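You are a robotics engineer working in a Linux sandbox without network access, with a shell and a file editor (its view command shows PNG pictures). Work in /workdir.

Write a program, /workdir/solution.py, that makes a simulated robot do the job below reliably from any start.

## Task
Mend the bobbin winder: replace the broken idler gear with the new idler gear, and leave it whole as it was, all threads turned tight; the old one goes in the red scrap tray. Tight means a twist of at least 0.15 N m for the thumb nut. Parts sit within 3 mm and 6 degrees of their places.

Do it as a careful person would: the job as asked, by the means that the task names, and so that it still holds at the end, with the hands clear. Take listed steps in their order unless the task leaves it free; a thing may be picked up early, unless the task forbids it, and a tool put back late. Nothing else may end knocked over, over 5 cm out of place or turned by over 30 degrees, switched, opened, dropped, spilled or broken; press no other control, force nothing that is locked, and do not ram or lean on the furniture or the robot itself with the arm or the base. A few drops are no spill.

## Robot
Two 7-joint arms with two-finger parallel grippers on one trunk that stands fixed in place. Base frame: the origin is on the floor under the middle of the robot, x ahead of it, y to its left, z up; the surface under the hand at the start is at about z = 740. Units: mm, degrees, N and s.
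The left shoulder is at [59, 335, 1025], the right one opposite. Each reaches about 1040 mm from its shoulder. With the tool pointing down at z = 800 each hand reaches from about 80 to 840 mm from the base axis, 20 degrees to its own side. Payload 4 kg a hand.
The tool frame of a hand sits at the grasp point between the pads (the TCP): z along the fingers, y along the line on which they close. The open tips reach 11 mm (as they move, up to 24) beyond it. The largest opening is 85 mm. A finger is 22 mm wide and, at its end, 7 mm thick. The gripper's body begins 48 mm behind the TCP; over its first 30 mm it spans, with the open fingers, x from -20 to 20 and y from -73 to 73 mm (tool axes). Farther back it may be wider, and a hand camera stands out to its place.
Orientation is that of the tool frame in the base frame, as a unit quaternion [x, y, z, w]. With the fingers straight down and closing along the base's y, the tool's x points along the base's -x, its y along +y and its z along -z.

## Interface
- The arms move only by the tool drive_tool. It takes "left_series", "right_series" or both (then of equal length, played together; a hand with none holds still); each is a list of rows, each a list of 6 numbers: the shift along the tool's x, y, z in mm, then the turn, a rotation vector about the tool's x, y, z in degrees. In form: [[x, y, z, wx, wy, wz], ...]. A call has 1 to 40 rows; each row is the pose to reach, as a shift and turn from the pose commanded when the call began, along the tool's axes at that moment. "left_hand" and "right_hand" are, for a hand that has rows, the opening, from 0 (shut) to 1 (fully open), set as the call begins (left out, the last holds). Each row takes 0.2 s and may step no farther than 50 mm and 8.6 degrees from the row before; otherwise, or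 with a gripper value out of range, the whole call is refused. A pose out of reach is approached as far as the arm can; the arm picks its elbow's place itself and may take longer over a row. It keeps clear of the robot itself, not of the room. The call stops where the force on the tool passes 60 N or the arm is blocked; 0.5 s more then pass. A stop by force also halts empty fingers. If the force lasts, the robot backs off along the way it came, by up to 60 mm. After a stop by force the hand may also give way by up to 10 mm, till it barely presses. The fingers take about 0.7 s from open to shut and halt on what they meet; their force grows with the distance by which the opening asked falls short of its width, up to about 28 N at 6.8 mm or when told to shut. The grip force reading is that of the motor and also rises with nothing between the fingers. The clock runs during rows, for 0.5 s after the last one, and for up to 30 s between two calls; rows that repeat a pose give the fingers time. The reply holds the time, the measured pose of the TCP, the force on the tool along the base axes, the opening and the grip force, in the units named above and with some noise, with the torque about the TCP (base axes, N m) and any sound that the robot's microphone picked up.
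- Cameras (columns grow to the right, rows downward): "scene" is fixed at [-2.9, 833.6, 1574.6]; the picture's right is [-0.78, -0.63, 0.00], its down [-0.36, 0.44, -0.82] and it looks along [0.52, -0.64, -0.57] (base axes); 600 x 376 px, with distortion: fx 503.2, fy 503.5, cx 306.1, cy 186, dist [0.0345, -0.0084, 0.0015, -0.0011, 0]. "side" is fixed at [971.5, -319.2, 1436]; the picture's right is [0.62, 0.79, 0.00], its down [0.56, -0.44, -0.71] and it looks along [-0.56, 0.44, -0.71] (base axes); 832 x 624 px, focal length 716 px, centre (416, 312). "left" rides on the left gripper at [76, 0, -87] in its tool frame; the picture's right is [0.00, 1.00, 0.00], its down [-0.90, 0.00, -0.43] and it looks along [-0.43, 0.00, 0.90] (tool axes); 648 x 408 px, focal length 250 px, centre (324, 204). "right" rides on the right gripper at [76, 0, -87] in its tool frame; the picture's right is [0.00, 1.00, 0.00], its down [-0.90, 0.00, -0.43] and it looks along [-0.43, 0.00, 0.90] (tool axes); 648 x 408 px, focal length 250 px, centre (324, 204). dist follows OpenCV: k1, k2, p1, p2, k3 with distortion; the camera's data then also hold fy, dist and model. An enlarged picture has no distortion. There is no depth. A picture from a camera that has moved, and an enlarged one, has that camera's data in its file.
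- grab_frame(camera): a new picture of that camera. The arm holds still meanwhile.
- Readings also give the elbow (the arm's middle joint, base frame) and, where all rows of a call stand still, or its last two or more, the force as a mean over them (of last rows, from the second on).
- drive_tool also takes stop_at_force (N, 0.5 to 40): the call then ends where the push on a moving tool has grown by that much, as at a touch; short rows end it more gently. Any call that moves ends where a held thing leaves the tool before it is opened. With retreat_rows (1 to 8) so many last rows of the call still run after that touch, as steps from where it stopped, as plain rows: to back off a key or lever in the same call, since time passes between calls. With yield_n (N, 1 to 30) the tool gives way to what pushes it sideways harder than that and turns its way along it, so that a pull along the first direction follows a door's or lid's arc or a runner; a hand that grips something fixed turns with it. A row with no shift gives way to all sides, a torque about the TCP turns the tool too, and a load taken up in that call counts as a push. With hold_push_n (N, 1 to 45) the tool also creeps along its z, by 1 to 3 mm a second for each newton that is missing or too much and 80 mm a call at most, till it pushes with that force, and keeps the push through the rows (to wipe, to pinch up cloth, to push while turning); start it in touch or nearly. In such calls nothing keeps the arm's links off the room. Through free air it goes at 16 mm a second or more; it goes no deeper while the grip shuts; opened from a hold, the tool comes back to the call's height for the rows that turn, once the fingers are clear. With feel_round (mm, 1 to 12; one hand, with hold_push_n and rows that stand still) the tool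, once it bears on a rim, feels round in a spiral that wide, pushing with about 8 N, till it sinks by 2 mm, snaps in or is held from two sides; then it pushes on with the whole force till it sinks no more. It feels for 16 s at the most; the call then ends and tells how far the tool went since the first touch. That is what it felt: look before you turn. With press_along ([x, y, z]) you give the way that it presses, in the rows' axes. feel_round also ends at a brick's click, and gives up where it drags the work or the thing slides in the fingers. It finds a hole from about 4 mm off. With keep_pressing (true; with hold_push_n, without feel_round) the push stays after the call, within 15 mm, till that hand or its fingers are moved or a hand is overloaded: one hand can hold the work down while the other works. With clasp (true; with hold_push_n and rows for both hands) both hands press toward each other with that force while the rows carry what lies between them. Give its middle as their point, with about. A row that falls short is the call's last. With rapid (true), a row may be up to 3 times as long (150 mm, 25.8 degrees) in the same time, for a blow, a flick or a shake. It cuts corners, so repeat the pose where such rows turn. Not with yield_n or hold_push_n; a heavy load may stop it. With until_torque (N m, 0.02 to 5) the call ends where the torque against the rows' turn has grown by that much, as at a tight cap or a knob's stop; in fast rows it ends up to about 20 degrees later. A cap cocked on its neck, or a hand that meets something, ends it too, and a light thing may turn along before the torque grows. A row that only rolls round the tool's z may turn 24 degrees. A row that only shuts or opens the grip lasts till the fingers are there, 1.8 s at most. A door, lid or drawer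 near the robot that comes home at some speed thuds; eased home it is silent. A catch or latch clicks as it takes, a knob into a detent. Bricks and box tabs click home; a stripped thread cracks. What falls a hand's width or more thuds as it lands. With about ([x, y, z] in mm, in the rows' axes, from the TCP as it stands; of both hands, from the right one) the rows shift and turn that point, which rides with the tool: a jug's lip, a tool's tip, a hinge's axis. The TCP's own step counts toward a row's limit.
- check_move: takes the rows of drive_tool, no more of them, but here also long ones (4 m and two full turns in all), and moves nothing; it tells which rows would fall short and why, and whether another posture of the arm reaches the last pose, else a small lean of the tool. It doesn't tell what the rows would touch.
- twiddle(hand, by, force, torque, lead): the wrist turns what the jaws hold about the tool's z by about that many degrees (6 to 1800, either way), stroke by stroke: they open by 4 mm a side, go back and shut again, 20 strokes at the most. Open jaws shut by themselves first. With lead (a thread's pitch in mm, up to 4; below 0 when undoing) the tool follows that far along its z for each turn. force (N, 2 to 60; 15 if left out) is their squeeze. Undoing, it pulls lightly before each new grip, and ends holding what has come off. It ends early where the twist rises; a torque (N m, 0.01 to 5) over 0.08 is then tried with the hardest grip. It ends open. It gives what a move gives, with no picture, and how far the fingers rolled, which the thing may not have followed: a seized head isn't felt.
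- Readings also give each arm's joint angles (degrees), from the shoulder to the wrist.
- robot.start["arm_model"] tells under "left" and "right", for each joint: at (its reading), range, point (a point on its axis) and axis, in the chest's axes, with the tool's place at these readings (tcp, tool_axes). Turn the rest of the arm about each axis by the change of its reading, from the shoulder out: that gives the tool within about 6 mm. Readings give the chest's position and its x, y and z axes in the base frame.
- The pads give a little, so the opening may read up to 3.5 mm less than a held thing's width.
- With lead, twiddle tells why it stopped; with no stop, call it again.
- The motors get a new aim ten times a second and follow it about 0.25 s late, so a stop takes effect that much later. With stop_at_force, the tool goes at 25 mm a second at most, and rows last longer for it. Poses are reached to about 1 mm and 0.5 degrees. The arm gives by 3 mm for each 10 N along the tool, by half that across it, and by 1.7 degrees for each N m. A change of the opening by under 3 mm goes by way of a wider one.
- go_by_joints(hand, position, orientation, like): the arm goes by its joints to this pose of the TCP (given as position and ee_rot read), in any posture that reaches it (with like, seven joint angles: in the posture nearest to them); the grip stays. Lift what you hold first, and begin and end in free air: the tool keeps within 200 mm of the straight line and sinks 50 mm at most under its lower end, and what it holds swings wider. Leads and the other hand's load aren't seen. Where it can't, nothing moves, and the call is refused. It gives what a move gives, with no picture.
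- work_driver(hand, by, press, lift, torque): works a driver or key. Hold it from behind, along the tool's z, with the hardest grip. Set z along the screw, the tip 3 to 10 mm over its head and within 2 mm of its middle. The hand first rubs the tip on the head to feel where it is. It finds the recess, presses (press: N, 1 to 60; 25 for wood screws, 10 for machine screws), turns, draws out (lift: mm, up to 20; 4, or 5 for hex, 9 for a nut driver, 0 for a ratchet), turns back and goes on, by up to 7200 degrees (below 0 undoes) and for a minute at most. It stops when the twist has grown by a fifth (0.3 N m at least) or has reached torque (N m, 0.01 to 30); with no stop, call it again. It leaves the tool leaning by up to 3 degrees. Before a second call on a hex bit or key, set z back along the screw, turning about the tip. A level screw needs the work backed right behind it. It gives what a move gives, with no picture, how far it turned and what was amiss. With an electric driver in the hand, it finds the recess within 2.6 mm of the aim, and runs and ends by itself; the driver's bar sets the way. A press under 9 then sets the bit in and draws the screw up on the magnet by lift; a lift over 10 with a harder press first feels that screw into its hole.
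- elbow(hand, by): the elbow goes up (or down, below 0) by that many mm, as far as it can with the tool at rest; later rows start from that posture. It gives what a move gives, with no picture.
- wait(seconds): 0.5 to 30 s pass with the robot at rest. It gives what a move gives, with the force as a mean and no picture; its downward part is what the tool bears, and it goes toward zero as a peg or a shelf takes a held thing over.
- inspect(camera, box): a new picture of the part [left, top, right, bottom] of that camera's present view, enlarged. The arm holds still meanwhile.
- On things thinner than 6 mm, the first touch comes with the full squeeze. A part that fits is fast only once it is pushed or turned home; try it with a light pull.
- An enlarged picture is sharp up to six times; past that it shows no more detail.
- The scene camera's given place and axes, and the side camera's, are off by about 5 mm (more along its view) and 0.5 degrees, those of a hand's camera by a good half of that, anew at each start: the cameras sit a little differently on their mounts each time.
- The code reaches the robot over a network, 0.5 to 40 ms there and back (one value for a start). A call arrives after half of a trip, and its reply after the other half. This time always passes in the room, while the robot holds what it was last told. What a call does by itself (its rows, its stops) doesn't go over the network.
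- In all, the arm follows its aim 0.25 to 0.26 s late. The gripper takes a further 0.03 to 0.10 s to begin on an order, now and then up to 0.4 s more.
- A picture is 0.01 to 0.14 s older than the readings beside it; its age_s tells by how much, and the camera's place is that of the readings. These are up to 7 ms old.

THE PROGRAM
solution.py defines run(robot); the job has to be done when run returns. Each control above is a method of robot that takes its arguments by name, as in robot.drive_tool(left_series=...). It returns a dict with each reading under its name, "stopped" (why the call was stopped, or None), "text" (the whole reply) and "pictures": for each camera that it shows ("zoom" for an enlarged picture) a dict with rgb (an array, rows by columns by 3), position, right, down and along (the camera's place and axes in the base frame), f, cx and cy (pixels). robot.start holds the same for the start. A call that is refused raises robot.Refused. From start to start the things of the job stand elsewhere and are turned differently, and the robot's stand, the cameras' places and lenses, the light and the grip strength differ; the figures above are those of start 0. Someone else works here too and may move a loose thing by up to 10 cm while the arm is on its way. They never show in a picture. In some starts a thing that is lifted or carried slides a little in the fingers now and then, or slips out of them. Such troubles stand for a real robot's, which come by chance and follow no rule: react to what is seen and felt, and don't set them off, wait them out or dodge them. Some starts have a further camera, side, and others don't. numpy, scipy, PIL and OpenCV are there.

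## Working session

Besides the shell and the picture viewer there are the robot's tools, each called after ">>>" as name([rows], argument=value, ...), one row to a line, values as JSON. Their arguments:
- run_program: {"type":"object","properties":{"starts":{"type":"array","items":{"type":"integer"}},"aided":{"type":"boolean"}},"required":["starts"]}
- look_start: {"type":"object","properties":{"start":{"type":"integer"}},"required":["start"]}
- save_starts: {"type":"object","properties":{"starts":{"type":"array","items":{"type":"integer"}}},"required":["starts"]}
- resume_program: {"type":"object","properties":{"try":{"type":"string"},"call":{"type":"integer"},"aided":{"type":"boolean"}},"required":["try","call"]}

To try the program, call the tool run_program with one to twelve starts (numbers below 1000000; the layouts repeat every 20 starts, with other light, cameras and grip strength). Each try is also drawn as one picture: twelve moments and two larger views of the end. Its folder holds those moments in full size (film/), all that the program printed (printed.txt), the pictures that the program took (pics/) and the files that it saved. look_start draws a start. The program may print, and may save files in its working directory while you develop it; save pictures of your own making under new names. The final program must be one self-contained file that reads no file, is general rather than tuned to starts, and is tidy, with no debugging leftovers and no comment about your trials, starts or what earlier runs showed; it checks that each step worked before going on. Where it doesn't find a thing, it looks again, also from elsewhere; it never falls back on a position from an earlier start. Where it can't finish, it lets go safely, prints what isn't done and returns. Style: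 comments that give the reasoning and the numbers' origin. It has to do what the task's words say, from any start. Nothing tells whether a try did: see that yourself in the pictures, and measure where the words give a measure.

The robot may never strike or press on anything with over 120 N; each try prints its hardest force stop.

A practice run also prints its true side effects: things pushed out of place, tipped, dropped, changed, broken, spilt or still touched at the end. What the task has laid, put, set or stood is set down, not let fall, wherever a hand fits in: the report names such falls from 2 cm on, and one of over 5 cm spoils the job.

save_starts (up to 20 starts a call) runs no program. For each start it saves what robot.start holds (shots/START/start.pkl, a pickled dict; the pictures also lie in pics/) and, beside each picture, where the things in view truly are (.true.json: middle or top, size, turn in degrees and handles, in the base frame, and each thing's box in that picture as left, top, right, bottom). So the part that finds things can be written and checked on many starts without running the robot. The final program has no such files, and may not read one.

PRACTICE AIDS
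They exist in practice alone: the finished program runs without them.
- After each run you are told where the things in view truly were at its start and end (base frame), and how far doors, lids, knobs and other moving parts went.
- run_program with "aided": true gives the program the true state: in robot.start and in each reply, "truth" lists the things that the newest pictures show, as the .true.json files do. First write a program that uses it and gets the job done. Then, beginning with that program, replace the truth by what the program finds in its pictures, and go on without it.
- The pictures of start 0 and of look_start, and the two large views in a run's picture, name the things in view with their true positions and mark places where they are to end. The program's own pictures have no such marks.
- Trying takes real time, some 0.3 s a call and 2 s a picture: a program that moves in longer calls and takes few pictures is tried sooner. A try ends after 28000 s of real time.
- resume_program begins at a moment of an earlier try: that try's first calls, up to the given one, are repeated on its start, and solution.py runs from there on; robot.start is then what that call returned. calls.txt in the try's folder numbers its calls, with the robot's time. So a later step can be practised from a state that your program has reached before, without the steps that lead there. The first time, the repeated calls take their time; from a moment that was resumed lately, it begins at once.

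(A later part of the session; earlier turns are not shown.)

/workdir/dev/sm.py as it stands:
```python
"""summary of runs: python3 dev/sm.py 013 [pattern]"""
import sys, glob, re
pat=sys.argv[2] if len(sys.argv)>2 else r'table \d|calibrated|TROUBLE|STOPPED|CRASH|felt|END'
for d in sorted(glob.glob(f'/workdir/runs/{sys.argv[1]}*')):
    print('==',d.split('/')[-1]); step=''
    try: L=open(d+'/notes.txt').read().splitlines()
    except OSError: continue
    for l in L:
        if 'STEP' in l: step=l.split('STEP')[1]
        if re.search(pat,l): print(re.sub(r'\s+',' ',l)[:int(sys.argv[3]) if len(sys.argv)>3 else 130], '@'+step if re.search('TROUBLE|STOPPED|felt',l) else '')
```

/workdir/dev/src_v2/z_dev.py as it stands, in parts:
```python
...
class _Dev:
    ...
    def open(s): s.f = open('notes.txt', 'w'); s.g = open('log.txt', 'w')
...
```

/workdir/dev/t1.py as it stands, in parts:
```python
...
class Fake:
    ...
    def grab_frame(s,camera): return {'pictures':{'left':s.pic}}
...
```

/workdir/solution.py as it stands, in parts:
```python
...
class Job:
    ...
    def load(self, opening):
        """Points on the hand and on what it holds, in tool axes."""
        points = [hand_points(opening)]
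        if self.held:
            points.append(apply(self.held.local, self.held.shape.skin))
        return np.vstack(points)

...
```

View /workdir/dev/last.png

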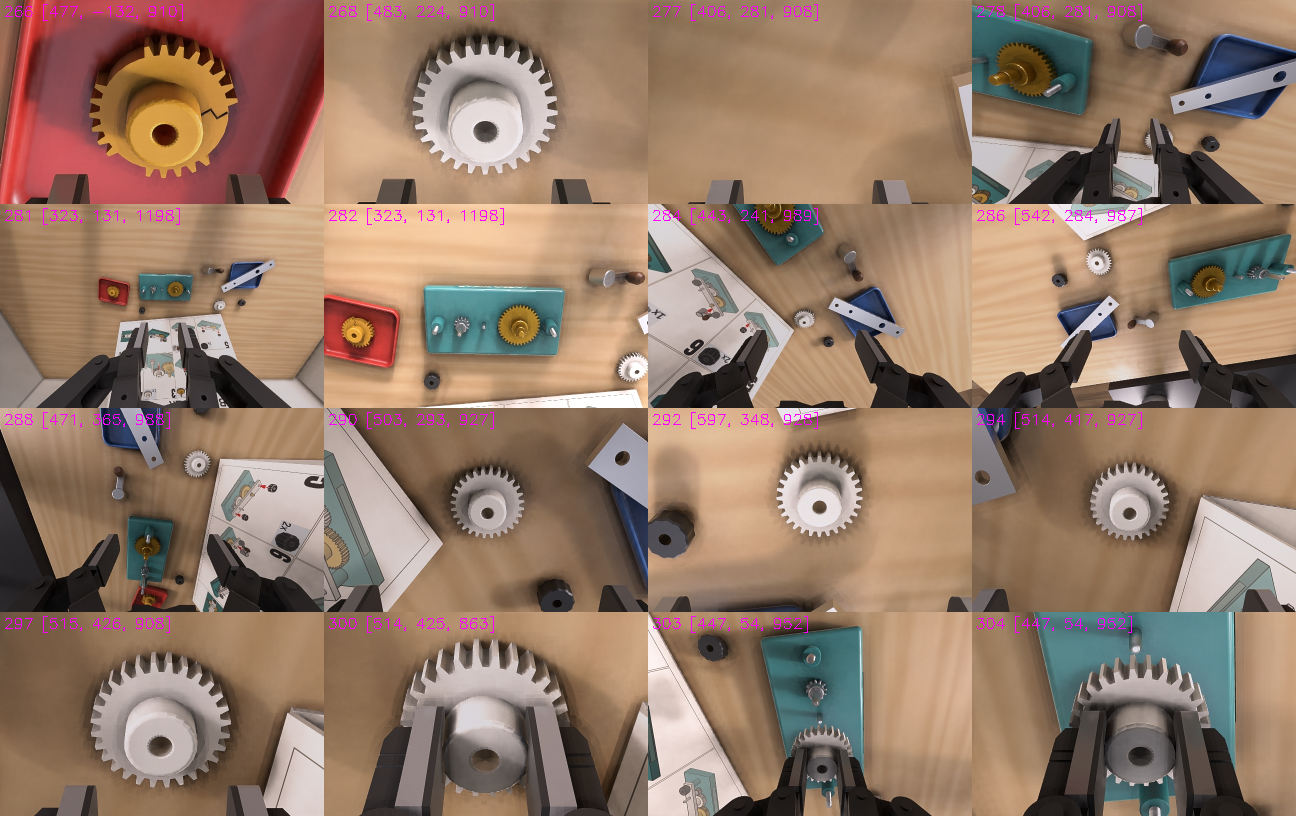

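>>> run_program(starts=[7014,7004,7012,7005,7011,7009,7010,7000,7008,7018,7007,7034])

```text
start 7014: the program ran to its end; ended at 736 s after 427 calls; force stops 0; side effects: none; picture: runs/039_start7014/film.png
truly, at the start (base frame, mm): bobbin winder bed middle [320.0, 106.0, 773.0], turned -136.0 degrees; drive gear middle [345.0, 130.0, 784.0], turned -136.0 degrees; spindle gear middle [289.0, 76.0, 787.0], turned -136.0 degrees; idler gear middle [427.0, 285.0, 751.0], turned -57.0 degrees; bridge plate middle [321.0, 107.0, 790.0], turned -136.0 degrees; thumb nut middle [375.0, 160.0, 802.0], turned -136.0 degrees; thumb nut middle [266.0, 54.0, 802.0], turned -136.0 degrees; crank middle [333.0, 143.0, 820.0], turned -136.0 degrees; broken idler gear middle [310.0, 97.0, 773.0], turned -136.0 degrees; red scrap tray top [500.0, 121.0, 744.0], turned -9.0 degrees; spares dish middle [387.0, 418.0, 748.0], turned -96.0 degrees; scrap tray middle [500.0, 121.0, 748.0], turned 171.0 degrees; bobbin winder leaflet middle [696.0, 185.0, 873.0], turned -96.0 degrees
truly, at the end (base frame, mm): bobbin winder bed middle [318.0, 107.0, 773.0], turned -137.0 degrees; drive gear middle [343.0, 130.0, 784.0], turned -137.0 degrees; spindle gear middle [286.0, 77.0, 787.0], turned -137.0 degrees; idler gear middle [308.0, 97.0, 773.0], turned -85.0 degrees; bridge plate middle [318.0, 107.0, 790.0], turned -137.0 degrees; thumb nut middle [374.0, 159.0, 802.0], turned 126.0 degrees; thumb nut middle [263.0, 55.0, 802.0], turned 49.0 degrees; crank middle [331.0, 142.0, 820.0], turned -137.0 degrees; broken idler gear middle [499.0, 120.0, 755.0], turned -120.0 degrees; red scrap tray top [500.0, 121.0, 744.0], turned -9.0 degrees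; scrap tray middle [500.0, 121.0, 748.0], turned 171.0 degrees; spares dish middle [387.0, 418.0, 748.0], turned -96.0 degrees; bobbin winder leaflet middle [696.0, 185.0, 873.0], turned -96.0 degrees
A thumb nut holds a twist of 0.32 N m.
A thumb nut holds a twist of 0.32 N m.
The bobbin winder is mended.

start 7004: the program ran to its end; ended at 852 s after 486 calls; force stops 0; side effects: none; picture: runs/039_start7004/film.png
truly, at the start (base frame, mm): bobbin winder bed middle [350.0, 113.0, 773.0], turned -142.0 degrees; drive gear middle [378.0, 134.0, 784.0], turned -142.0 degrees; spindle gear middle [316.0, 86.0, 787.0], turned -142.0 degrees; idler gear middle [499.0, 288.0, 751.0], turned 85.0 degrees; bridge plate middle [351.0, 113.0, 790.0], turned -142.0 degrees; thumb nut middle [411.0, 160.0, 802.0], turned -142.0 degrees; thumb nut middle [291.0, 67.0, 802.0], turned -142.0 degrees; crank middle [368.0, 148.0, 820.0], turned -142.0 degrees; broken idler gear middle [340.0, 105.0, 773.0], turned -142.0 degrees; red scrap tray top [495.0, -71.0, 744.0], turned 101.0 degrees; spares dish middle [421.0, 419.0, 748.0], turned -97.0 degrees; bobbin winder leaflet middle [681.0, 180.0, 873.0], turned -95.0 degrees; scrap tray middle [495.0, -71.0, 748.0], turned -79.0 degrees
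truly, at the end (base frame, mm): bobbin winder bed middle [349.0, 113.0, 773.0], turned -142.0 degrees; drive gear middle [377.0, 134.0, 784.0], turned -142.0 degrees; spindle gear middle [314.0, 87.0, 787.0], turned -142.0 degrees; idler gear middle [338.0, 105.0, 773.0], turned 51.0 degrees; bridge plate middle [350.0, 114.0, 790.0], turned -142.0 degrees; thumb nut middle [410.0, 160.0, 802.0], turned 82.0 degrees; thumb nut middle [289.0, 67.0, 802.0], turned 50.0 degrees; crank middle [366.0, 147.0, 820.0], turned -142.0 degrees; broken idler gear middle [495.0, -71.0, 755.0], turned -120.0 degrees; red scrap tray top [495.0, -71.0, 744.0], turned 101.0 degrees; scrap tray middle [495.0, -71.0, 748.0], turned -79.0 degrees; bobbin winder leaflet middle [681.0, 180.0, 873.0], turned -95.0 degrees; spares dish middle [421.0, 419.0, 748.0], turned -97.0 degrees
the crank has left the fingers; going on from there
the crank was laid down for a better grip; going on from there
A thumb nut holds a twist of 0.30 N m.
A thumb nut holds a twist of 0.31 N m.
The bobbin winder is mended.

start 7012: the program ran to its end; ended at 749 s after 458 calls; force stops 0; side effects: none; picture: runs/039_start7012/film.png
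truly, at the start (base frame, mm): bobbin winder bed middle [364.0, 108.0, 773.0], turned -55.0 degrees; drive gear middle [344.0, 136.0, 784.0], turned -55.0 degrees; spindle gear middle [388.0, 72.0, 787.0], turned -55.0 degrees; idler gear middle [367.0, 509.0, 751.0], turned 64.0 degrees; bridge plate middle [363.0, 109.0, 790.0], turned -55.0 degrees; thumb nut middle [320.0, 171.0, 802.0], turned -55.0 degrees; thumb nut middle [407.0, 46.0, 802.0], turned -55.0 degrees; crank middle [330.0, 127.0, 820.0], turned -55.0 degrees; broken idler gear middle [371.0, 97.0, 773.0], turned -55.0 degrees; red scrap tray top [476.0, -74.0, 744.0], turned 89.0 degrees; scrap tray middle [476.0, -74.0, 748.0], turned -91.0 degrees; bobbin winder leaflet middle [690.0, 189.0, 873.0], turned -98.0 degrees; spares dish middle [397.0, 410.0, 748.0], turned -90.0 degrees
truly, at the end (base frame, mm): bobbin winder bed middle [360.0, 113.0, 773.0], turned -55.0 degrees; drive gear middle [340.0, 141.0, 784.0], turned -56.0 degrees; spindle gear middle [384.0, 78.0, 787.0], turned -55.0 degrees; idler gear middle [367.0, 102.0, 773.0], turned 73.0 degrees; bridge plate middle [359.0, 114.0, 790.0], turned -55.0 degrees; thumb nut middle [316.0, 176.0, 802.0], turned -173.0 degrees; thumb nut middle [402.0, 51.0, 802.0], turned 126.0 degrees; crank middle [326.0, 132.0, 820.0], turned -55.0 degrees; broken idler gear middle [475.0, -75.0, 755.0], turned -60.0 degrees; red scrap tray top [476.0, -74.0, 744.0], turned 89.0 degrees; scrap tray middle [476.0, -74.0, 748.0], turned -91.0 degrees; spares dish middle [397.0, 410.0, 748.0], turned -90.0 degrees; bobbin winder leaflet middle [690.0, 189.0, 873.0], turned -98.0 degrees
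the crank has slid in the fingers; going on from there
A thumb nut holds a twist of 0.34 N m.
A thumb nut holds a twist of 0.32 N m.
The bobbin winder is mended.

start 7005: the program ran to its end; ended at 699 s after 427 calls; force stops 0; side effects: none; picture: runs/039_start7005/film.png
truly, at the start (base frame, mm): bobbin winder bed middle [465.0, 49.0, 773.0], turned -89.0 degrees; drive gear middle [465.0, 84.0, 784.0], turned -89.0 degrees; spindle gear middle [466.0, 6.0, 787.0], turned -89.0 degrees; idler gear middle [641.0, 188.0, 751.0], turned -17.0 degrees; bridge plate middle [465.0, 50.0, 790.0], turned -89.0 degrees; thumb nut middle [464.0, 126.0, 802.0], turned -89.0 degrees; thumb nut middle [467.0, -26.0, 802.0], turned -89.0 degrees; crank middle [448.0, 83.0, 820.0], turned -89.0 degrees; broken idler gear middle [466.0, 36.0, 773.0], turned -89.0 degrees; red scrap tray top [613.0, 46.0, 744.0], turned -85.0 degrees; spares dish middle [541.0, 269.0, 748.0], turned -97.0 degrees; scrap tray middle [613.0, 46.0, 748.0], turned 95.0 degrees; bobbin winder leaflet middle [826.0, 41.0, 873.0], turned -87.0 degrees
truly, at the end (base frame, mm): bobbin winder bed middle [466.0, 50.0, 773.0], turned -89.0 degrees; drive gear middle [466.0, 85.0, 784.0], turned -89.0 degrees; spindle gear middle [467.0, 7.0, 787.0], turned -89.0 degrees; idler gear middle [466.0, 37.0, 773.0], turned -12.0 degrees; bridge plate middle [466.0, 51.0, 790.0], turned -89.0 degrees; thumb nut middle [465.0, 127.0, 802.0], turned -165.0 degrees; thumb nut middle [467.0, -25.0, 802.0], turned 78.0 degrees; crank middle [449.0, 84.0, 820.0], turned -89.0 degrees; broken idler gear middle [613.0, 44.0, 755.0], turned -90.0 degrees; red scrap tray top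 [613.0, 46.0, 744.0], turned -85.0 degrees; scrap tray middle [613.0, 46.0, 748.0], turned 95.0 degrees; spares dish middle [541.0, 269.0, 748.0], turned -97.0 degrees; bobbin winder leaflet middle [826.0, 41.0, 873.0], turned -87.0 degrees
A thumb nut holds a twist of 0.27 N m.
A thumb nut holds a twist of 0.41 N m.
The bobbin winder is mended.

start 7011: the program ran to its end; ended at 719 s after 426 calls; force stops 0; side effects: none; picture: runs/039_start7011/film.png
truly, at the start (base frame, mm): bobbin winder bed middle [659.0, 59.0, 773.0], turned -102.0 degrees; drive gear middle [666.0, 93.0, 784.0], turned -102.0 degrees; spindle gear middle [650.0, 17.0, 787.0], turned -102.0 degrees; idler gear middle [508.0, 85.0, 751.0], turned 151.0 degrees; bridge plate middle [659.0, 60.0, 790.0], turned -102.0 degrees; thumb nut middle [675.0, 135.0, 802.0], turned -102.0 degrees; thumb nut middle [643.0, -14.0, 802.0], turned -102.0 degrees; crank middle [650.0, 97.0, 820.0], turned -102.0 degrees; broken idler gear middle [656.0, 46.0, 773.0], turned -102.0 degrees; red scrap tray top [447.0, -93.0, 744.0], turned -42.0 degrees; spares dish middle [583.0, 279.0, 748.0], turned -72.0 degrees; scrap tray middle [447.0, -93.0, 748.0], turned 138.0 degrees; bobbin winder leaflet middle [852.0, 60.0, 873.0], turned -92.0 degrees
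truly, at the end (base frame, mm): bobbin winder bed middle [658.0, 60.0, 773.0], turned -102.0 degrees; drive gear middle [665.0, 94.0, 784.0], turned -103.0 degrees; spindle gear middle [649.0, 17.0, 787.0], turned -102.0 degrees; idler gear middle [655.0, 47.0, 773.0], turned 130.0 degrees; bridge plate middle [658.0, 60.0, 790.0], turned -102.0 degrees; thumb nut middle [674.0, 135.0, 802.0], turned 164.0 degrees; thumb nut middle [642.0, -14.0, 802.0], turned 104.0 degrees; crank middle [648.0, 97.0, 820.0], turned -102.0 degrees; broken idler gear middle [447.0, -93.0, 755.0], turned -90.0 degrees; red scrap tray top [447.0, -93.0, 744.0], turned -42.0 degrees; bobbin winder leaflet middle [852.0, 60.0, 873.0], turned -92.0 degrees; spares dish middle [583.0, 279.0, 748.0], turned -72.0 degrees; scrap tray middle [447.0, -93.0, 748.0], turned 138.0 degrees
A thumb nut holds a twist of 0.27 N m.
A thumb nut holds a twist of 0.31 N m.
The bobbin winder is mended.

start 7009: the program ran to its end; ended at 710 s after 417 calls; force stops 0; side effects: none; picture: runs/039_start7009/film.png
truly, at the start (base frame, mm): bobbin winder bed middle [492.0, -26.0, 773.0], turned -54.0 degrees; drive gear middle [471.0, 2.0, 784.0], turned -54.0 degrees; spindle gear middle [517.0, -61.0, 787.0], turned -54.0 degrees; idler gear middle [536.0, 161.0, 751.0], turned -62.0 degrees; bridge plate middle [491.0, -25.0, 790.0], turned -54.0 degrees; thumb nut middle [447.0, 37.0, 802.0], turned -54.0 degrees; thumb nut middle [536.0, -87.0, 802.0], turned -54.0 degrees; crank middle [458.0, -7.0, 820.0], turned -54.0 degrees; broken idler gear middle [499.0, -36.0, 773.0], turned -54.0 degrees; red scrap tray top [538.0, -233.0, 744.0], turned 93.0 degrees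; scrap tray middle [538.0, -233.0, 748.0], turned -87.0 degrees; spares dish middle [482.0, 277.0, 748.0], turned -62.0 degrees; bobbin winder leaflet middle [742.0, 27.0, 873.0], turned -80.0 degrees
truly, at the end (base frame, mm): bobbin winder bed middle [491.0, -26.0, 773.0], turned -54.0 degrees; drive gear middle [470.0, 2.0, 784.0], turned -54.0 degrees; spindle gear middle [516.0, -61.0, 787.0], turned -54.0 degrees; idler gear middle [498.0, -37.0, 773.0], turned -55.0 degrees; bridge plate middle [490.0, -25.0, 790.0], turned -54.0 degrees; thumb nut middle [446.0, 37.0, 802.0], turned -140.0 degrees; thumb nut middle [534.0, -87.0, 802.0], turned 96.0 degrees; crank middle [456.0, -8.0, 820.0], turned -54.0 degrees; broken idler gear middle [529.0, -233.0, 755.0], turned -60.0 degrees; red scrap tray top [538.0, -234.0, 744.0], turned 93.0 degrees; bobbin winder leaflet middle [742.0, 27.0, 873.0], turned -80.0 degrees; scrap tray middle [538.0, -234.0, 748.0], turned -87.0 degrees; spares dish middle [482.0, 277.0, 748.0], turned -62.0 degrees
A thumb nut holds a twist of 0.28 N m.
A thumb nut holds a twist of 0.45 N m.
The bobbin winder is mended.

start 7010: the program ran to its end; ended at 695 s after 416 calls; force stops 0; side effects: none; picture: runs/039_start7010/film.png
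truly, at the start (base frame, mm): bobbin winder bed middle [459.0, 139.0, 773.0], turned -91.0 degrees; drive gear middle [460.0, 174.0, 784.0], turned -91.0 degrees; spindle gear middle [458.0, 96.0, 787.0], turned -91.0 degrees; idler gear middle [478.0, 299.0, 751.0], turned 107.0 degrees; bridge plate middle [459.0, 140.0, 790.0], turned -91.0 degrees; thumb nut middle [461.0, 216.0, 802.0], turned -91.0 degrees; thumb nut middle [458.0, 64.0, 802.0], turned -91.0 degrees; crank middle [443.0, 175.0, 820.0], turned -91.0 degrees; broken idler gear middle [459.0, 126.0, 773.0], turned -91.0 degrees; red scrap tray top [476.0, -54.0, 744.0], turned 76.0 degrees; scrap tray middle [476.0, -54.0, 748.0], turned -104.0 degrees; spares dish middle [417.0, 420.0, 748.0], turned -89.0 degrees; bobbin winder leaflet middle [689.0, 166.0, 873.0], turned -84.0 degrees
truly, at the end (base frame, mm): bobbin winder bed middle [458.0, 140.0, 773.0], turned -91.0 degrees; drive gear middle [459.0, 175.0, 784.0], turned -92.0 degrees; spindle gear middle [457.0, 97.0, 787.0], turned -91.0 degrees; idler gear middle [457.0, 126.0, 773.0], turned 102.0 degrees; bridge plate middle [457.0, 141.0, 790.0], turned -91.0 degrees; thumb nut middle [460.0, 217.0, 802.0], turned -140.0 degrees; thumb nut middle [456.0, 65.0, 802.0], turned -20.0 degrees; crank middle [442.0, 175.0, 820.0], turned -91.0 degrees; broken idler gear middle [476.0, -55.0, 755.0], turned -90.0 degrees; red scrap tray top [476.0, -54.0, 744.0], turned 76.0 degrees; bobbin winder leaflet middle [689.0, 166.0, 873.0], turned -84.0 degrees; scrap tray middle [476.0, -54.0, 748.0], turned -104.0 degrees; spares dish middle [417.0, 420.0, 748.0], turned -89.0 degrees
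A thumb nut holds a twist of 0.31 N m.
A thumb nut holds a twist of 0.38 N m.
The bobbin winder is mended.

start 7000: the program ran to its end; ended at 711 s after 426 calls; force stops 0; side effects: none; picture: runs/039_start7000/film.png
truly, at the start (base frame, mm): bobbin winder bed middle [549.0, 115.0, 773.0], turned -106.0 degrees; drive gear middle [558.0, 149.0, 784.0], turned -106.0 degrees; spindle gear middle [537.0, 74.0, 787.0], turned -106.0 degrees; idler gear middle [410.0, 50.0, 751.0], turned -7.0 degrees; bridge plate middle [549.0, 116.0, 790.0], turned -106.0 degrees; thumb nut middle [569.0, 189.0, 802.0], turned -106.0 degrees; thumb nut middle [529.0, 43.0, 802.0], turned -106.0 degrees; crank middle [542.0, 153.0, 820.0], turned -106.0 degrees; broken idler gear middle [545.0, 102.0, 773.0], turned -106.0 degrees; red scrap tray top [585.0, -158.0, 744.0], turned 100.0 degrees; scrap tray middle [585.0, -158.0, 748.0], turned -80.0 degrees; spares dish middle [533.0, 361.0, 748.0], turned -101.0 degrees; bobbin winder leaflet middle [782.0, 143.0, 873.0], turned -86.0 degrees
truly, at the end (base frame, mm): bobbin winder bed middle [548.0, 116.0, 773.0], turned -106.0 degrees; drive gear middle [558.0, 151.0, 784.0], turned -106.0 degrees; spindle gear middle [536.0, 75.0, 787.0], turned -106.0 degrees; idler gear middle [545.0, 104.0, 773.0], turned 10.0 degrees; bridge plate middle [548.0, 117.0, 790.0], turned -106.0 degrees; thumb nut middle [569.0, 190.0, 802.0], turned 111.0 degrees; thumb nut middle [527.0, 44.0, 802.0], turned 67.0 degrees; crank middle [542.0, 155.0, 820.0], turned -106.0 degrees; broken idler gear middle [570.0, -142.0, 755.0], turned -120.0 degrees; red scrap tray top [585.0, -158.0, 744.0], turned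 100.0 degrees; bobbin winder leaflet middle [782.0, 143.0, 873.0], turned -86.0 degrees; spares dish middle [533.0, 361.0, 748.0], turned -101.0 degrees; scrap tray middle [585.0, -158.0, 748.0], turned -80.0 degrees
A thumb nut holds a twist of 0.28 N m.
A thumb nut holds a twist of 0.37 N m.
The bobbin winder is mended.

start 7008: the program ran to its end; ended at 701 s after 422 calls; force stops 0; side effects: none; picture: runs/039_start7008/film.png
truly, at the start (base frame, mm): bobbin winder bed middle [501.0, 20.0, 773.0], turned -123.0 degrees; drive gear middle [520.0, 49.0, 784.0], turned -123.0 degrees; spindle gear middle [478.0, -17.0, 787.0], turned -123.0 degrees; idler gear middle [369.0, 205.0, 751.0], turned -162.0 degrees; bridge plate middle [502.0, 20.0, 790.0], turned -123.0 degrees; thumb nut middle [543.0, 84.0, 802.0], turned -123.0 degrees; thumb nut middle [460.0, -43.0, 802.0], turned -123.0 degrees; crank middle [506.0, 58.0, 820.0], turned -123.0 degrees; broken idler gear middle [494.0, 9.0, 773.0], turned -123.0 degrees; red scrap tray top [596.0, -177.0, 744.0], turned 74.0 degrees; scrap tray middle [596.0, -177.0, 748.0], turned -106.0 degrees; spares dish middle [531.0, 321.0, 748.0], turned -72.0 degrees; bobbin winder leaflet middle [786.0, 76.0, 873.0], turned -89.0 degrees
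truly, at the end (base frame, mm): bobbin winder bed middle [501.0, 20.0, 773.0], turned -124.0 degrees; drive gear middle [521.0, 49.0, 784.0], turned -124.0 degrees; spindle gear middle [477.0, -16.0, 787.0], turned -124.0 degrees; idler gear middle [494.0, 9.0, 773.0], turned -149.0 degrees; bridge plate middle [502.0, 21.0, 790.0], turned -124.0 degrees; thumb nut middle [544.0, 84.0, 802.0], turned 139.0 degrees; thumb nut middle [459.0, -42.0, 802.0], turned 23.0 degrees; crank middle [507.0, 59.0, 820.0], turned -124.0 degrees; broken idler gear middle [592.0, -176.0, 755.0], turned -151.0 degrees; red scrap tray top [596.0, -177.0, 744.0], turned 74.0 degrees; bobbin winder leaflet middle [786.0, 76.0, 873.0], turned -89.0 degrees; scrap tray middle [596.0, -177.0, 748.0], turned -106.0 degrees; spares dish middle [531.0, 321.0, 748.0], turned -72.0 degrees
A thumb nut holds a twist of 0.32 N m.
A thumb nut holds a twist of 0.29 N m.
The bobbin winder is mended.

start 7018: the program ran to its end; ended at 727 s after 425 calls; force stops 0; side effects: none; picture: runs/039_start7018/film.png
truly, at the start (base frame, mm): bobbin winder bed middle [467.0, -64.0, 773.0], turned -89.0 degrees; drive gear middle [466.0, -29.0, 784.0], turned -89.0 degrees; spindle gear middle [468.0, -107.0, 787.0], turned -89.0 degrees; idler gear middle [432.0, 98.0, 751.0], turned 0.0 degrees; bridge plate middle [467.0, -63.0, 790.0], turned -89.0 degrees; thumb nut middle [466.0, 13.0, 802.0], turned -89.0 degrees; thumb nut middle [468.0, -139.0, 802.0], turned -89.0 degrees; crank middle [450.0, -29.0, 820.0], turned -89.0 degrees; broken idler gear middle [467.0, -77.0, 773.0], turned -89.0 degrees; red scrap tray top [582.0, -188.0, 744.0], turned 92.0 degrees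; scrap tray middle [582.0, -188.0, 748.0], turned -88.0 degrees; spares dish middle [497.0, 310.0, 748.0], turned -90.0 degrees; bobbin winder leaflet middle [777.0, 69.0, 873.0], turned -84.0 degrees
truly, at the end (base frame, mm): bobbin winder bed middle [466.0, -63.0, 773.0], turned -89.0 degrees; drive gear middle [465.0, -28.0, 784.0], turned -89.0 degrees; spindle gear middle [467.0, -106.0, 787.0], turned -89.0 degrees; idler gear middle [466.0, -76.0, 773.0], turned 1.0 degrees; bridge plate middle [466.0, -63.0, 790.0], turned -89.0 degrees; thumb nut middle [465.0, 14.0, 802.0], turned 91.0 degrees; thumb nut middle [467.0, -138.0, 802.0], turned 50.0 degrees; crank middle [449.0, -28.0, 820.0], turned -88.0 degrees; broken idler gear middle [572.0, -189.0, 755.0], turned -89.0 degrees; red scrap tray top [582.0, -188.0, 744.0], turned 92.0 degrees; scrap tray middle [582.0, -188.0, 748.0], turned -88.0 degrees; bobbin winder leaflet middle [777.0, 69.0, 873.0], turned -84.0 degrees; spares dish middle [497.0, 310.0, 748.0], turned -90.0 degrees
A thumb nut holds a twist of 0.26 N m.
A thumb nut holds a twist of 0.31 N m.
The bobbin winder is mended.

start 7007: the program ran to its end; ended at 753 s after 424 calls; force stops 0; side effects: none; picture: runs/039_start7007/film.png
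truly, at the start (base frame, mm): bobbin winder bed middle [551.0, 208.0, 773.0], turned -124.0 degrees; drive gear middle [571.0, 237.0, 784.0], turned -124.0 degrees; spindle gear middle [526.0, 173.0, 787.0], turned -124.0 degrees; idler gear middle [622.0, 442.0, 751.0], turned 154.0 degrees; bridge plate middle [551.0, 209.0, 790.0], turned -124.0 degrees; thumb nut middle [594.0, 272.0, 802.0], turned -124.0 degrees; thumb nut middle [508.0, 146.0, 802.0], turned -124.0 degrees; crank middle [557.0, 247.0, 820.0], turned -124.0 degrees; broken idler gear middle [543.0, 197.0, 773.0], turned -124.0 degrees; red scrap tray top [596.0, -107.0, 744.0], turned 109.0 degrees; scrap tray middle [596.0, -107.0, 748.0], turned -71.0 degrees; spares dish middle [497.0, 410.0, 748.0], turned -90.0 degrees
truly, at the end (base frame, mm): bobbin winder bed middle [545.0, 207.0, 773.0], turned -127.0 degrees; drive gear middle [566.0, 235.0, 784.0], turned -127.0 degrees; spindle gear middle [519.0, 173.0, 787.0], turned -141.0 degrees; idler gear middle [538.0, 197.0, 773.0], turned 143.0 degrees; bridge plate middle [545.0, 208.0, 790.0], turned -127.0 degrees; thumb nut middle [591.0, 269.0, 802.0], turned 0.0 degrees; thumb nut middle [500.0, 147.0, 802.0], turned 20.0 degrees; crank middle [553.0, 245.0, 820.0], turned -125.0 degrees; broken idler gear middle [595.0, -106.0, 755.0], turned -120.0 degrees; red scrap tray top [596.0, -107.0, 744.0], turned 109.0 degrees; bobbin winder leaflet middle [786.0, 203.0, 873.0], turned -94.0 degrees; spares dish middle [497.0, 410.0, 748.0], turned -90.0 degrees; scrap tray middle [596.0, -107.0, 748.0], turned -71.0 degrees
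A thumb nut holds a twist of 0.38 N m.
A thumb nut holds a twist of 0.32 N m.
The bobbin winder is mended.

start 7034: the program ran to its end; ended at 758 s after 446 calls; force stops 0; side effects: none; picture: runs/039_start7034/film.png
truly, at the start (base frame, mm): bobbin winder bed middle [320.0, 106.0, 773.0], turned -136.0 degrees; drive gear middle [345.0, 130.0, 784.0], turned -136.0 degrees; spindle gear middle [289.0, 76.0, 787.0], turned -136.0 degrees; idler gear middle [427.0, 285.0, 751.0], turned -57.0 degrees; bridge plate middle [321.0, 107.0, 790.0], turned -136.0 degrees; thumb nut middle [375.0, 160.0, 802.0], turned -136.0 degrees; thumb nut middle [266.0, 54.0, 802.0], turned -136.0 degrees; crank middle [333.0, 143.0, 820.0], turned -136.0 degrees; broken idler gear middle [310.0, 97.0, 773.0], turned -136.0 degrees; red scrap tray top [500.0, 121.0, 744.0], turned -9.0 degrees; spares dish middle [387.0, 418.0, 748.0], turned -96.0 degrees; bobbin winder leaflet middle [696.0, 185.0, 873.0], turned -96.0 degrees; scrap tray middle [500.0, 121.0, 748.0], turned 171.0 degrees
truly, at the end (base frame, mm): bobbin winder bed middle [319.0, 107.0, 773.0], turned -137.0 degrees; drive gear middle [344.0, 131.0, 784.0], turned -137.0 degrees; spindle gear middle [288.0, 78.0, 787.0], turned -137.0 degrees; idler gear middle [309.0, 98.0, 773.0], turned -85.0 degrees; bridge plate middle [320.0, 107.0, 790.0], turned -136.0 degrees; thumb nut middle [375.0, 160.0, 802.0], turned 106.0 degrees; thumb nut middle [264.0, 56.0, 802.0], turned 81.0 degrees; crank middle [333.0, 143.0, 820.0], turned -137.0 degrees; broken idler gear middle [499.0, 123.0, 755.0], turned -120.0 degrees; red scrap tray top [500.0, 121.0, 744.0], turned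 -9.0 degrees; scrap tray middle [500.0, 121.0, 748.0], turned 171.0 degrees; spares dish middle [387.0, 418.0, 748.0], turned -96.0 degrees; bobbin winder leaflet middle [696.0, 185.0, 873.0], turned -96.0 degrees
A thumb nut holds a twist of 0.44 N m.
A thumb nut holds a twist of 0.35 N m.
The bobbin winder is mended.
```

```bash
cd /workdir && cmp solution.py dev/final_v2.py && echo "solution.py is the clean v2 build"; python3 - <<'EOF'
import glob,json,cv2,numpy as np
d='runs/039_start7007'
P=sorted(glob.glob(d+'/pics/*.png'))
rows=[(p,np.round(json.load(open(p[:-4]+'.json'))['position'])) for p in P]
def teal(p):
    h=cv2.cvtColor(cv2.imread(p),cv2.COLOR_BGR2HSV); return ((h[...,0]>75)&(h[...,0]<100)&(h[...,1]>60)).mean()
sel=[(p,c) for p,c in rows if teal(p)>.12 and int(p.split('/')[-1][:3])>45]
print(len(sel),[p.split('/')[-1][:3] for p,_ in sel])
sel=[sel[int(i)] for i in np.linspace(0,len(sel)-1,20).round()]
ims=[]
for p,c in sel:
    im=cv2.resize(cv2.imread(p),(324,204)); cv2.putText(im,p.split('/')[-1][:3],(3,16),0,.55,(255,0,255),2); ims.append(im)
cv2.imwrite('dev/last.png',np.vstack([np.hstack(ims[i:i+4]) for i in range(0,20,4)]))
EOF
```

```text
solution.py is the clean v2 build
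29 ['050', '051', '132', '133', '208', '224', '225', '231', '250', '251', '259', '260', '276', '284', '291', '292', '294', '295', '363', '364', '375', '383', '384', '387', '388', '451', '452', '464', '472']
```

View /workdir/dev/last.png

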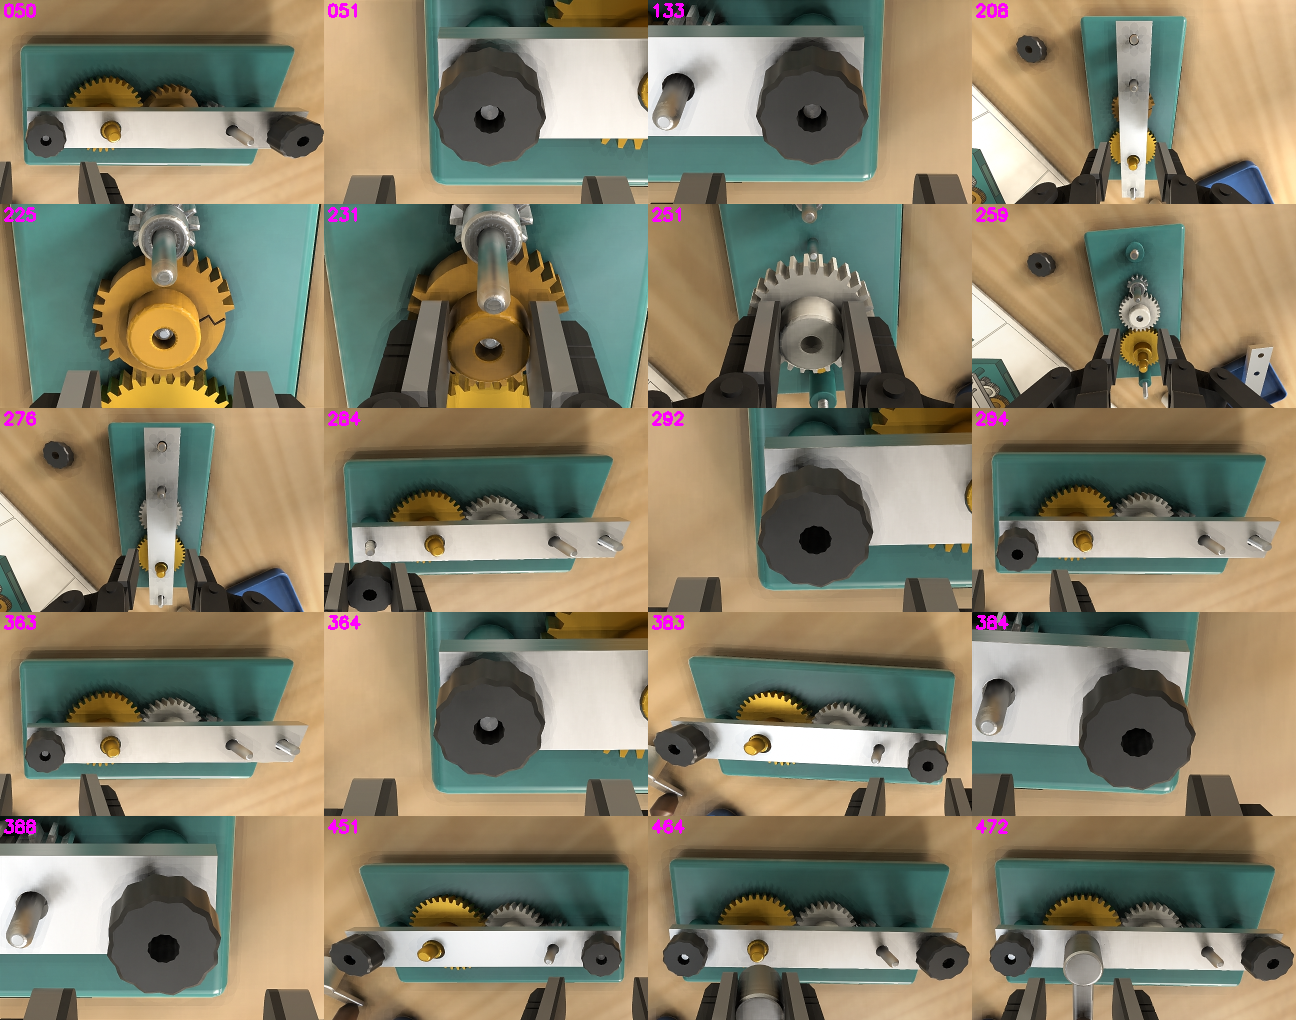

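```bash
cd /workdir && awk '$1>=322 && $1<=356' runs/039_start7007/calls.txt; ls runs/039_start7007/pics | grep png | awk -F_ '$1>=360 && $1<=390' | tr '\n' ' '; grep -c inspect runs/039_start7007/calls.txt; grep -n "inspect\|grab" runs/039_start7007/calls.txt | tail -32 | cut -d: -f2 | tr '\n' ';'; echo; ls runs/039_start7007/pics | grep png | tail -32 | tr '\n' ' '
```

```text
322 565.7 s inspect
323 568.1 s drive_tool
324 568.9 s drive_tool
325 569.6 s drive_tool
326 571.0 s drive_tool
327 571.0 s inspect
328 572.6 s drive_tool
329 575.3 s drive_tool
330 575.4 s inspect
331 575.6 s inspect
332 577.0 s drive_tool
333 577.8 s drive_tool
334 579.1 s drive_tool
335 580.4 s drive_tool
336 598.2 s drive_tool
337 600.9 s drive_tool
338 601.0 s inspect
339 601.2 s inspect
340 602.4 s drive_tool
341 602.4 s inspect
342 602.6 s inspect
343 605.2 s drive_tool
344 607.8 s drive_tool
345 608.5 s drive_tool
346 609.3 s drive_tool
347 610.0 s drive_tool
348 612.2 s drive_tool
349 614.6 s drive_tool
350 616.6 s drive_tool
351 619.6 s drive_tool
352 621.8 s drive_tool
353 623.9 s drive_tool
354 626.0 s drive_tool
355 628.8 s drive_tool
356 630.9 s drive_tool
363_zoom.png 364_zoom.png 366_zoom.png 372_zoom.png 375_zoom.png 376_zoom.png 383_zoom.png 384_zoom.png 387_zoom.png 388_zoom.png 76
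224 403.1 s inspect;228 407.7 s inspect;231 412.9 s inspect;232 413.1 s inspect;236 420.8 s inspect;237 420.9 s inspect;239 423.3 s inspect;242 427.1 s inspect;245 432.1 s inspect;246 432.3 s inspect;251 438.7 s inspect;252 438.9 s inspect;254 440.1 s inspect;255 440.3 s inspect;319 563.0 s inspect;320 563.2 s inspect;322 565.7 s inspect;327 571.0 s inspect;330 575.4 s inspect;331 575.6 s inspect;338 601.0 s inspect;339 601.2 s inspect;341 602.4 s inspect;342 602.6 s inspect;402 727.3 s inspect;403 727.5 s inspect;405 730.1 s inspect;411 736.0 s inspect;414 740.7 s inspect;415 740.9 s inspect;422 750.8 s inspect;423 751.0 s inspect;
262_zoom.png 266_zoom.png 269_zoom.png 270_zoom.png 275_zoom.png 276_zoom.png 278_zoom.png 281_zoom.png 284_zoom.png 285_zoom.png 291_zoom.png 292_zoom.png 294_zoom.png 295_zoom.png 363_zoom.png 364_zoom.png 366_zoom.png 372_zoom.png 375_zoom.png 376_zoom.png 383_zoom.png 384_zoom.png 387_zoom.png 388_zoom.png 451_zoom.png 452_zoom.png 454_zoom.png 460_zoom.png 464_zoom.png 465_zoom.png 472_zoom.png 473_zoom.png 
```

```bash
cd /workdir && cat > dev/probe1.py <<'EOF'
def show(tag, r):
    print(tag, r['left_position'], r['left_contact_force'], r['left_opening'], r.get('stopped'))
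    for t in r.get('truth', []):
        if 'centre' in t and any(k in t['name'] for k in ('bed', 'spindle', 'nut', 'plate')):
            print('   ', t['name'], t['centre'], t['yaw'], t['tilt'])
def run(robot):
    show('before', robot.grab_frame(camera='left'))
    r = robot.drive_tool(left_series=[[0] * 6] * 2, hold_push_n=8, feel_round=4)
    print([l for l in r['text'].split('\n') if not l.startswith(('left_', 'right_', 'chest'))])
    show('after', robot.grab_frame(camera='left'))
EOF
cp dev/probe1.py solution.py
```

```text
(no output)
```

>>> resume_program(try="039_start7007", call=335, aided=true)

```text
start 7007: the program crashed; ended at 580 s after 1 calls; force stops 0; side effects: winder nut1 is still touched; picture: runs/040_start7007/film.png
truly, at the start (base frame, mm): bobbin winder bed middle [551.0, 208.0, 773.0], turned -124.0 degrees; drive gear middle [571.0, 237.0, 784.0], turned -124.0 degrees; spindle gear middle [526.0, 173.0, 787.0], turned -124.0 degrees; idler gear middle [622.0, 442.0, 751.0], turned 154.0 degrees; bridge plate middle [551.0, 209.0, 790.0], turned -124.0 degrees; thumb nut middle [594.0, 272.0, 802.0], turned -124.0 degrees; thumb nut middle [508.0, 146.0, 802.0], turned -124.0 degrees; crank middle [557.0, 247.0, 820.0], turned -124.0 degrees; broken idler gear middle [543.0, 197.0, 773.0], turned -124.0 degrees; red scrap tray top [596.0, -107.0, 744.0], turned 109.0 degrees; scrap tray middle [596.0, -107.0, 748.0], turned -71.0 degrees; spares dish middle [497.0, 410.0, 748.0], turned -90.0 degrees
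truly, at the end (base frame, mm): bobbin winder bed middle [549.0, 206.0, 773.0], turned -124.0 degrees; drive gear middle [569.0, 236.0, 784.0], turned -124.0 degrees; spindle gear middle [525.0, 171.0, 787.0], turned -124.0 degrees; idler gear middle [542.0, 196.0, 773.0], turned 146.0 degrees; bridge plate middle [549.0, 207.0, 790.0], turned -124.0 degrees; thumb nut middle [592.0, 270.0, 802.0], turned 3.0 degrees; thumb nut middle [506.0, 144.0, 814.0], turned 51.0 degrees; crank middle [589.0, 371.0, 757.0], turned -124.0 degrees; broken idler gear middle [595.0, -106.0, 755.0], turned -120.0 degrees; red scrap tray top [596.0, -107.0, 744.0], turned 109.0 degrees; bobbin winder leaflet middle [786.0, 203.0, 873.0], turned -94.0 degrees; spares dish middle [497.0, 410.0, 748.0], turned -90.0 degrees; scrap tray middle [596.0, -107.0, 748.0], turned -71.0 degrees
Traceback (most recent call last):
  File "solution.py", line 7, in run
    show('before', robot.grab_frame(camera='left'))
    ~~~~^^^^^^^^^^^^^^^^^^^^^^^^^^^^^^^^^^^^^^^^^^^
  File "solution.py", line 2, in show
    print(tag, r['left_position'], r['left_contact_force'], r['left_opening'], r.get('stopped'))
               ~^^^^^^^^^^^^^^^^^
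KeyError: 'left_position'
```

```bash
cd /workdir && cp dev/final_v2.py solution.py && ls runs | tail -2
```

```text
039_start7034
040_start7007
```

```bash
cd /workdir && sed -i "s/print(tag, r\['left_position'\], r\['left_contact_force'\], r\['left_opening'\], r.get('stopped'))/print(tag, r.get('left_position'), r.get('left_contact_force'), r.get('stopped'))/" dev/probe1.py && sed -i "s/    show('after', robot.grab_frame(camera='left'))/    show('felt', r); show('after', robot.grab_frame(camera='left'))/; s/    show('before', robot.grab/    show('start', robot.start); show('before', robot.grab/" dev/probe1.py && cp dev/probe1.py solution.py; python3 dev/sm.py 036 'felt|lowered' 110 | grep -B2 felt | grep -v '^--'
```

```text
345 597.0 lowered [0.79, 0.14, 5.44] 
346 598.3 lowered [0.69, -0.16, 5.34] 
347 601.9 felt [0.09, 1.04, -0.86] stopped in row 2 (left hand): it sank and bears again, or is held from two  @ put the second nut back
269 485.5 lowered [-0.78, -0.1, 19.4] 
270 487.9 lowered [-0.28, -0.3, 9.7] 
271 493.3 felt [0.22, 1.7, 0.1] stopped in row 2 (left hand): it sank and bears again, or is held from two sid @ put the bridge plate back
```

>>> resume_program(try="039_start7007", call=335, aided=true)

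```text
start 7007: the program ran to its end; ended at 589 s after 3 calls; force stops 0; side effects: winder nut1 is still touched; picture: runs/041_start7007/film.png
truly, at the start (base frame, mm): bobbin winder bed middle [551.0, 208.0, 773.0], turned -124.0 degrees; drive gear middle [571.0, 237.0, 784.0], turned -124.0 degrees; spindle gear middle [526.0, 173.0, 787.0], turned -124.0 degrees; idler gear middle [622.0, 442.0, 751.0], turned 154.0 degrees; bridge plate middle [551.0, 209.0, 790.0], turned -124.0 degrees; thumb nut middle [594.0, 272.0, 802.0], turned -124.0 degrees; thumb nut middle [508.0, 146.0, 802.0], turned -124.0 degrees; crank middle [557.0, 247.0, 820.0], turned -124.0 degrees; broken idler gear middle [543.0, 197.0, 773.0], turned -124.0 degrees; red scrap tray top [596.0, -107.0, 744.0], turned 109.0 degrees; scrap tray middle [596.0, -107.0, 748.0], turned -71.0 degrees; spares dish middle [497.0, 410.0, 748.0], turned -90.0 degrees
truly, at the end (base frame, mm): bobbin winder bed middle [548.0, 207.0, 773.0], turned -125.0 degrees; drive gear middle [568.0, 236.0, 784.0], turned -125.0 degrees; spindle gear middle [523.0, 171.0, 787.0], turned -125.0 degrees; idler gear middle [541.0, 196.0, 773.0], turned 145.0 degrees; bridge plate middle [548.0, 207.0, 790.0], turned -125.0 degrees; thumb nut middle [592.0, 270.0, 802.0], turned 2.0 degrees; thumb nut middle [505.0, 145.0, 808.0], turned 49.0 degrees; crank middle [589.0, 371.0, 757.0], turned -124.0 degrees; spares dish middle [497.0, 410.0, 748.0], turned -90.0 degrees; bobbin winder leaflet middle [786.0, 203.0, 873.0], turned -94.0 degrees
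start [505.6, 144.0, 831.4] [1.3, 1.1, 0.4] stopped in row 4 (left hand): the force on the tool changed by as much as was asked; the commanded pose now lies on the row's line, as far along as the tool got
    bobbin winder bed [549.0, 206.0, 773.0] -124.0 0
    spindle gear [525.0, 171.0, 787.0] -124.0 0
    bridge plate [549.0, 207.0, 790.0] -124.0 0
    thumb nut [592.0, 270.0, 802.0] 3.0 0
    thumb nut [506.0, 144.0, 814.0] 51.0 1
before None None None
    bobbin winder bed [549.0, 206.0, 773.0] -124.0 0
    spindle gear [525.0, 171.0, 787.0] -124.0 0
    bridge plate [549.0, 207.0, 790.0] -124.0 0
    thumb nut [592.0, 270.0, 802.0] 3.0 0
    thumb nut [506.0, 144.0, 814.0] 51.0 1
['time: 588.5', "left joints allow a turn about the tool's z of: [220.0, -240.0]", 'the left tool went since the first touch: [-2.4, 1.1, -0.8]', 'stopped in row 2 (left hand): it sank and bears again, or is held from two sides; the commanded pose is now the measured one']
felt [503.9, 145.8, 824.7] [-2.7, 2.4, 2.5] stopped in row 2 (left hand): it sank and bears again, or is held from two sides; the commanded pose is now the measured one
    bobbin winder bed [548.0, 207.0, 773.0] -125.0 0
    spindle gear [523.0, 171.0, 787.0] -125.0 0
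    bridge plate [548.0, 207.0, 790.0] -125.0 0
    thumb nut [592.0, 270.0, 802.0] 2.0 0
    thumb nut [505.0, 145.0, 808.0] 49.0 0
after None None None
    bobbin winder bed [548.0, 207.0, 773.0] -125.0 0
    spindle gear [523.0, 171.0, 787.0] -125.0 0
    bridge plate [548.0, 207.0, 790.0] -125.0 0
    thumb nut [592.0, 270.0, 802.0] 2.0 0
    thumb nut [505.0, 145.0, 808.0] 49.0 0
```

```bash
cd /workdir && cp dev/final_v2.py solution.py; for r in 037 038 039; do for d in runs/${r}_*; do awk -v d=$d '$4=="drive_tool" && NR>1 && $2-t>8 && $1>40 {printf "%s call %s %.0fs\n", d, $1, $2-t} {t=$2}' $d/calls.txt; done; done | head -50
```

```text
runs/038_start224 call 260 19s
runs/038_start230 call 255 18s
runs/038_start234 call 69 13s
runs/038_start234 call 176 17s
runs/038_start235 call 248 32s
runs/039_start7004 call 71 8s
runs/039_start7004 call 93 14s
runs/039_start7007 call 336 18s
```

```bash
cd /workdir && cat > dev/probe2.py <<'EOF'
def run(robot):
    r = robot.start
    print(r.get('left_position'), r.get('left_contact_force'), [l for l in r['text'].split('\n') if not l.startswith(('left_', 'right_', 'chest'))])
    for t in robot.grab_frame(camera='left').get('truth', []):
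        if 'centre' in t and any(k in t['name'] for k in ('bed', 'spindle', 'nut', 'plate')):
            print('   ', t['name'], t['centre'], t['yaw'], t['tilt'])
EOF
cp dev/probe2.py solution.py
```

```text
(no output)
```

>>> resume_program(try="039_start7007", call=336, aided=true)

```text
start 7007: the program ran to its end; ended at 598 s after 1 calls; force stops 0; side effects: winder nut1 is still touched; picture: runs/042_start7007/film.png
truly, at the start (base frame, mm): bobbin winder bed middle [551.0, 208.0, 773.0], turned -124.0 degrees; drive gear middle [571.0, 237.0, 784.0], turned -124.0 degrees; spindle gear middle [526.0, 173.0, 787.0], turned -124.0 degrees; idler gear middle [622.0, 442.0, 751.0], turned 154.0 degrees; bridge plate middle [551.0, 209.0, 790.0], turned -124.0 degrees; thumb nut middle [594.0, 272.0, 802.0], turned -124.0 degrees; thumb nut middle [508.0, 146.0, 802.0], turned -124.0 degrees; crank middle [557.0, 247.0, 820.0], turned -124.0 degrees; broken idler gear middle [543.0, 197.0, 773.0], turned -124.0 degrees; red scrap tray top [596.0, -107.0, 744.0], turned 109.0 degrees; scrap tray middle [596.0, -107.0, 748.0], turned -71.0 degrees; spares dish middle [497.0, 410.0, 748.0], turned -90.0 degrees
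truly, at the end (base frame, mm): bobbin winder bed middle [546.0, 207.0, 773.0], turned -126.0 degrees; drive gear middle [566.0, 235.0, 784.0], turned -126.0 degrees; spindle gear middle [521.0, 172.0, 787.0], turned -126.0 degrees; idler gear middle [538.0, 197.0, 773.0], turned 144.0 degrees; bridge plate middle [546.0, 208.0, 790.0], turned -126.0 degrees; thumb nut middle [591.0, 269.0, 802.0], turned 1.0 degrees; thumb nut middle [501.0, 147.0, 808.0], turned 34.0 degrees; crank middle [589.0, 371.0, 757.0], turned -124.0 degrees; spares dish middle [497.0, 410.0, 748.0], turned -90.0 degrees; bobbin winder leaflet middle [786.0, 203.0, 873.0], turned -94.0 degrees
[502.6, 145.9, 823.4] [-0.5, -8.6, 10.4] ['time: 598.2', "left joints allow a turn about the tool's z of: [220.0, -240.0]", 'the left tool went since the first touch: [-3.9, 1.4, -1.9]']
    bobbin winder bed [546.0, 207.0, 773.0] -126.0 0
    spindle gear [521.0, 172.0, 787.0] -126.0 0
    bridge plate [546.0, 208.0, 790.0] -126.0 0
    thumb nut [591.0, 269.0, 802.0] 1.0 0
    thumb nut [501.0, 147.0, 808.0] 34.0 0
```

```bash
cd /workdir && cp dev/final_v2.py solution.py && cmp solution.py dev/final_v2.py
```

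```text
(no output)
```

```bash
cd /workdir && cp dev/probe2.py solution.py; awk '$1>=388 && $1<=424' runs/039_start7007/calls.txt | tr '\n' ';'
```

```text
388 703.0 s drive_tool;389 705.5 s drive_tool;390 707.7 s drive_tool;391 710.1 s drive_tool;392 712.5 s drive_tool;393 714.5 s drive_tool;394 716.6 s drive_tool;395 719.0 s drive_tool;396 720.2 s drive_tool;397 721.1 s drive_tool;398 722.1 s drive_tool;399 723.0 s drive_tool;400 724.8 s drive_tool;401 727.3 s drive_tool;402 727.3 s inspect;403 727.5 s inspect;404 730.1 s drive_tool;405 730.1 s inspect;406 732.6 s drive_tool;407 733.4 s drive_tool;408 734.1 s drive_tool;409 734.9 s drive_tool;410 736.0 s drive_tool;411 736.0 s inspect;412 737.7 s drive_tool;413 740.6 s drive_tool;414 740.7 s inspect;415 740.9 s inspect;416 742.6 s drive_tool;417 743.3 s drive_tool;418 744.8 s drive_tool;419 746.9 s drive_tool;420 748.6 s drive_tool;421 750.8 s drive_tool;422 750.8 s inspect;423 751.0 s inspect;424 753.1 s drive_tool;
```

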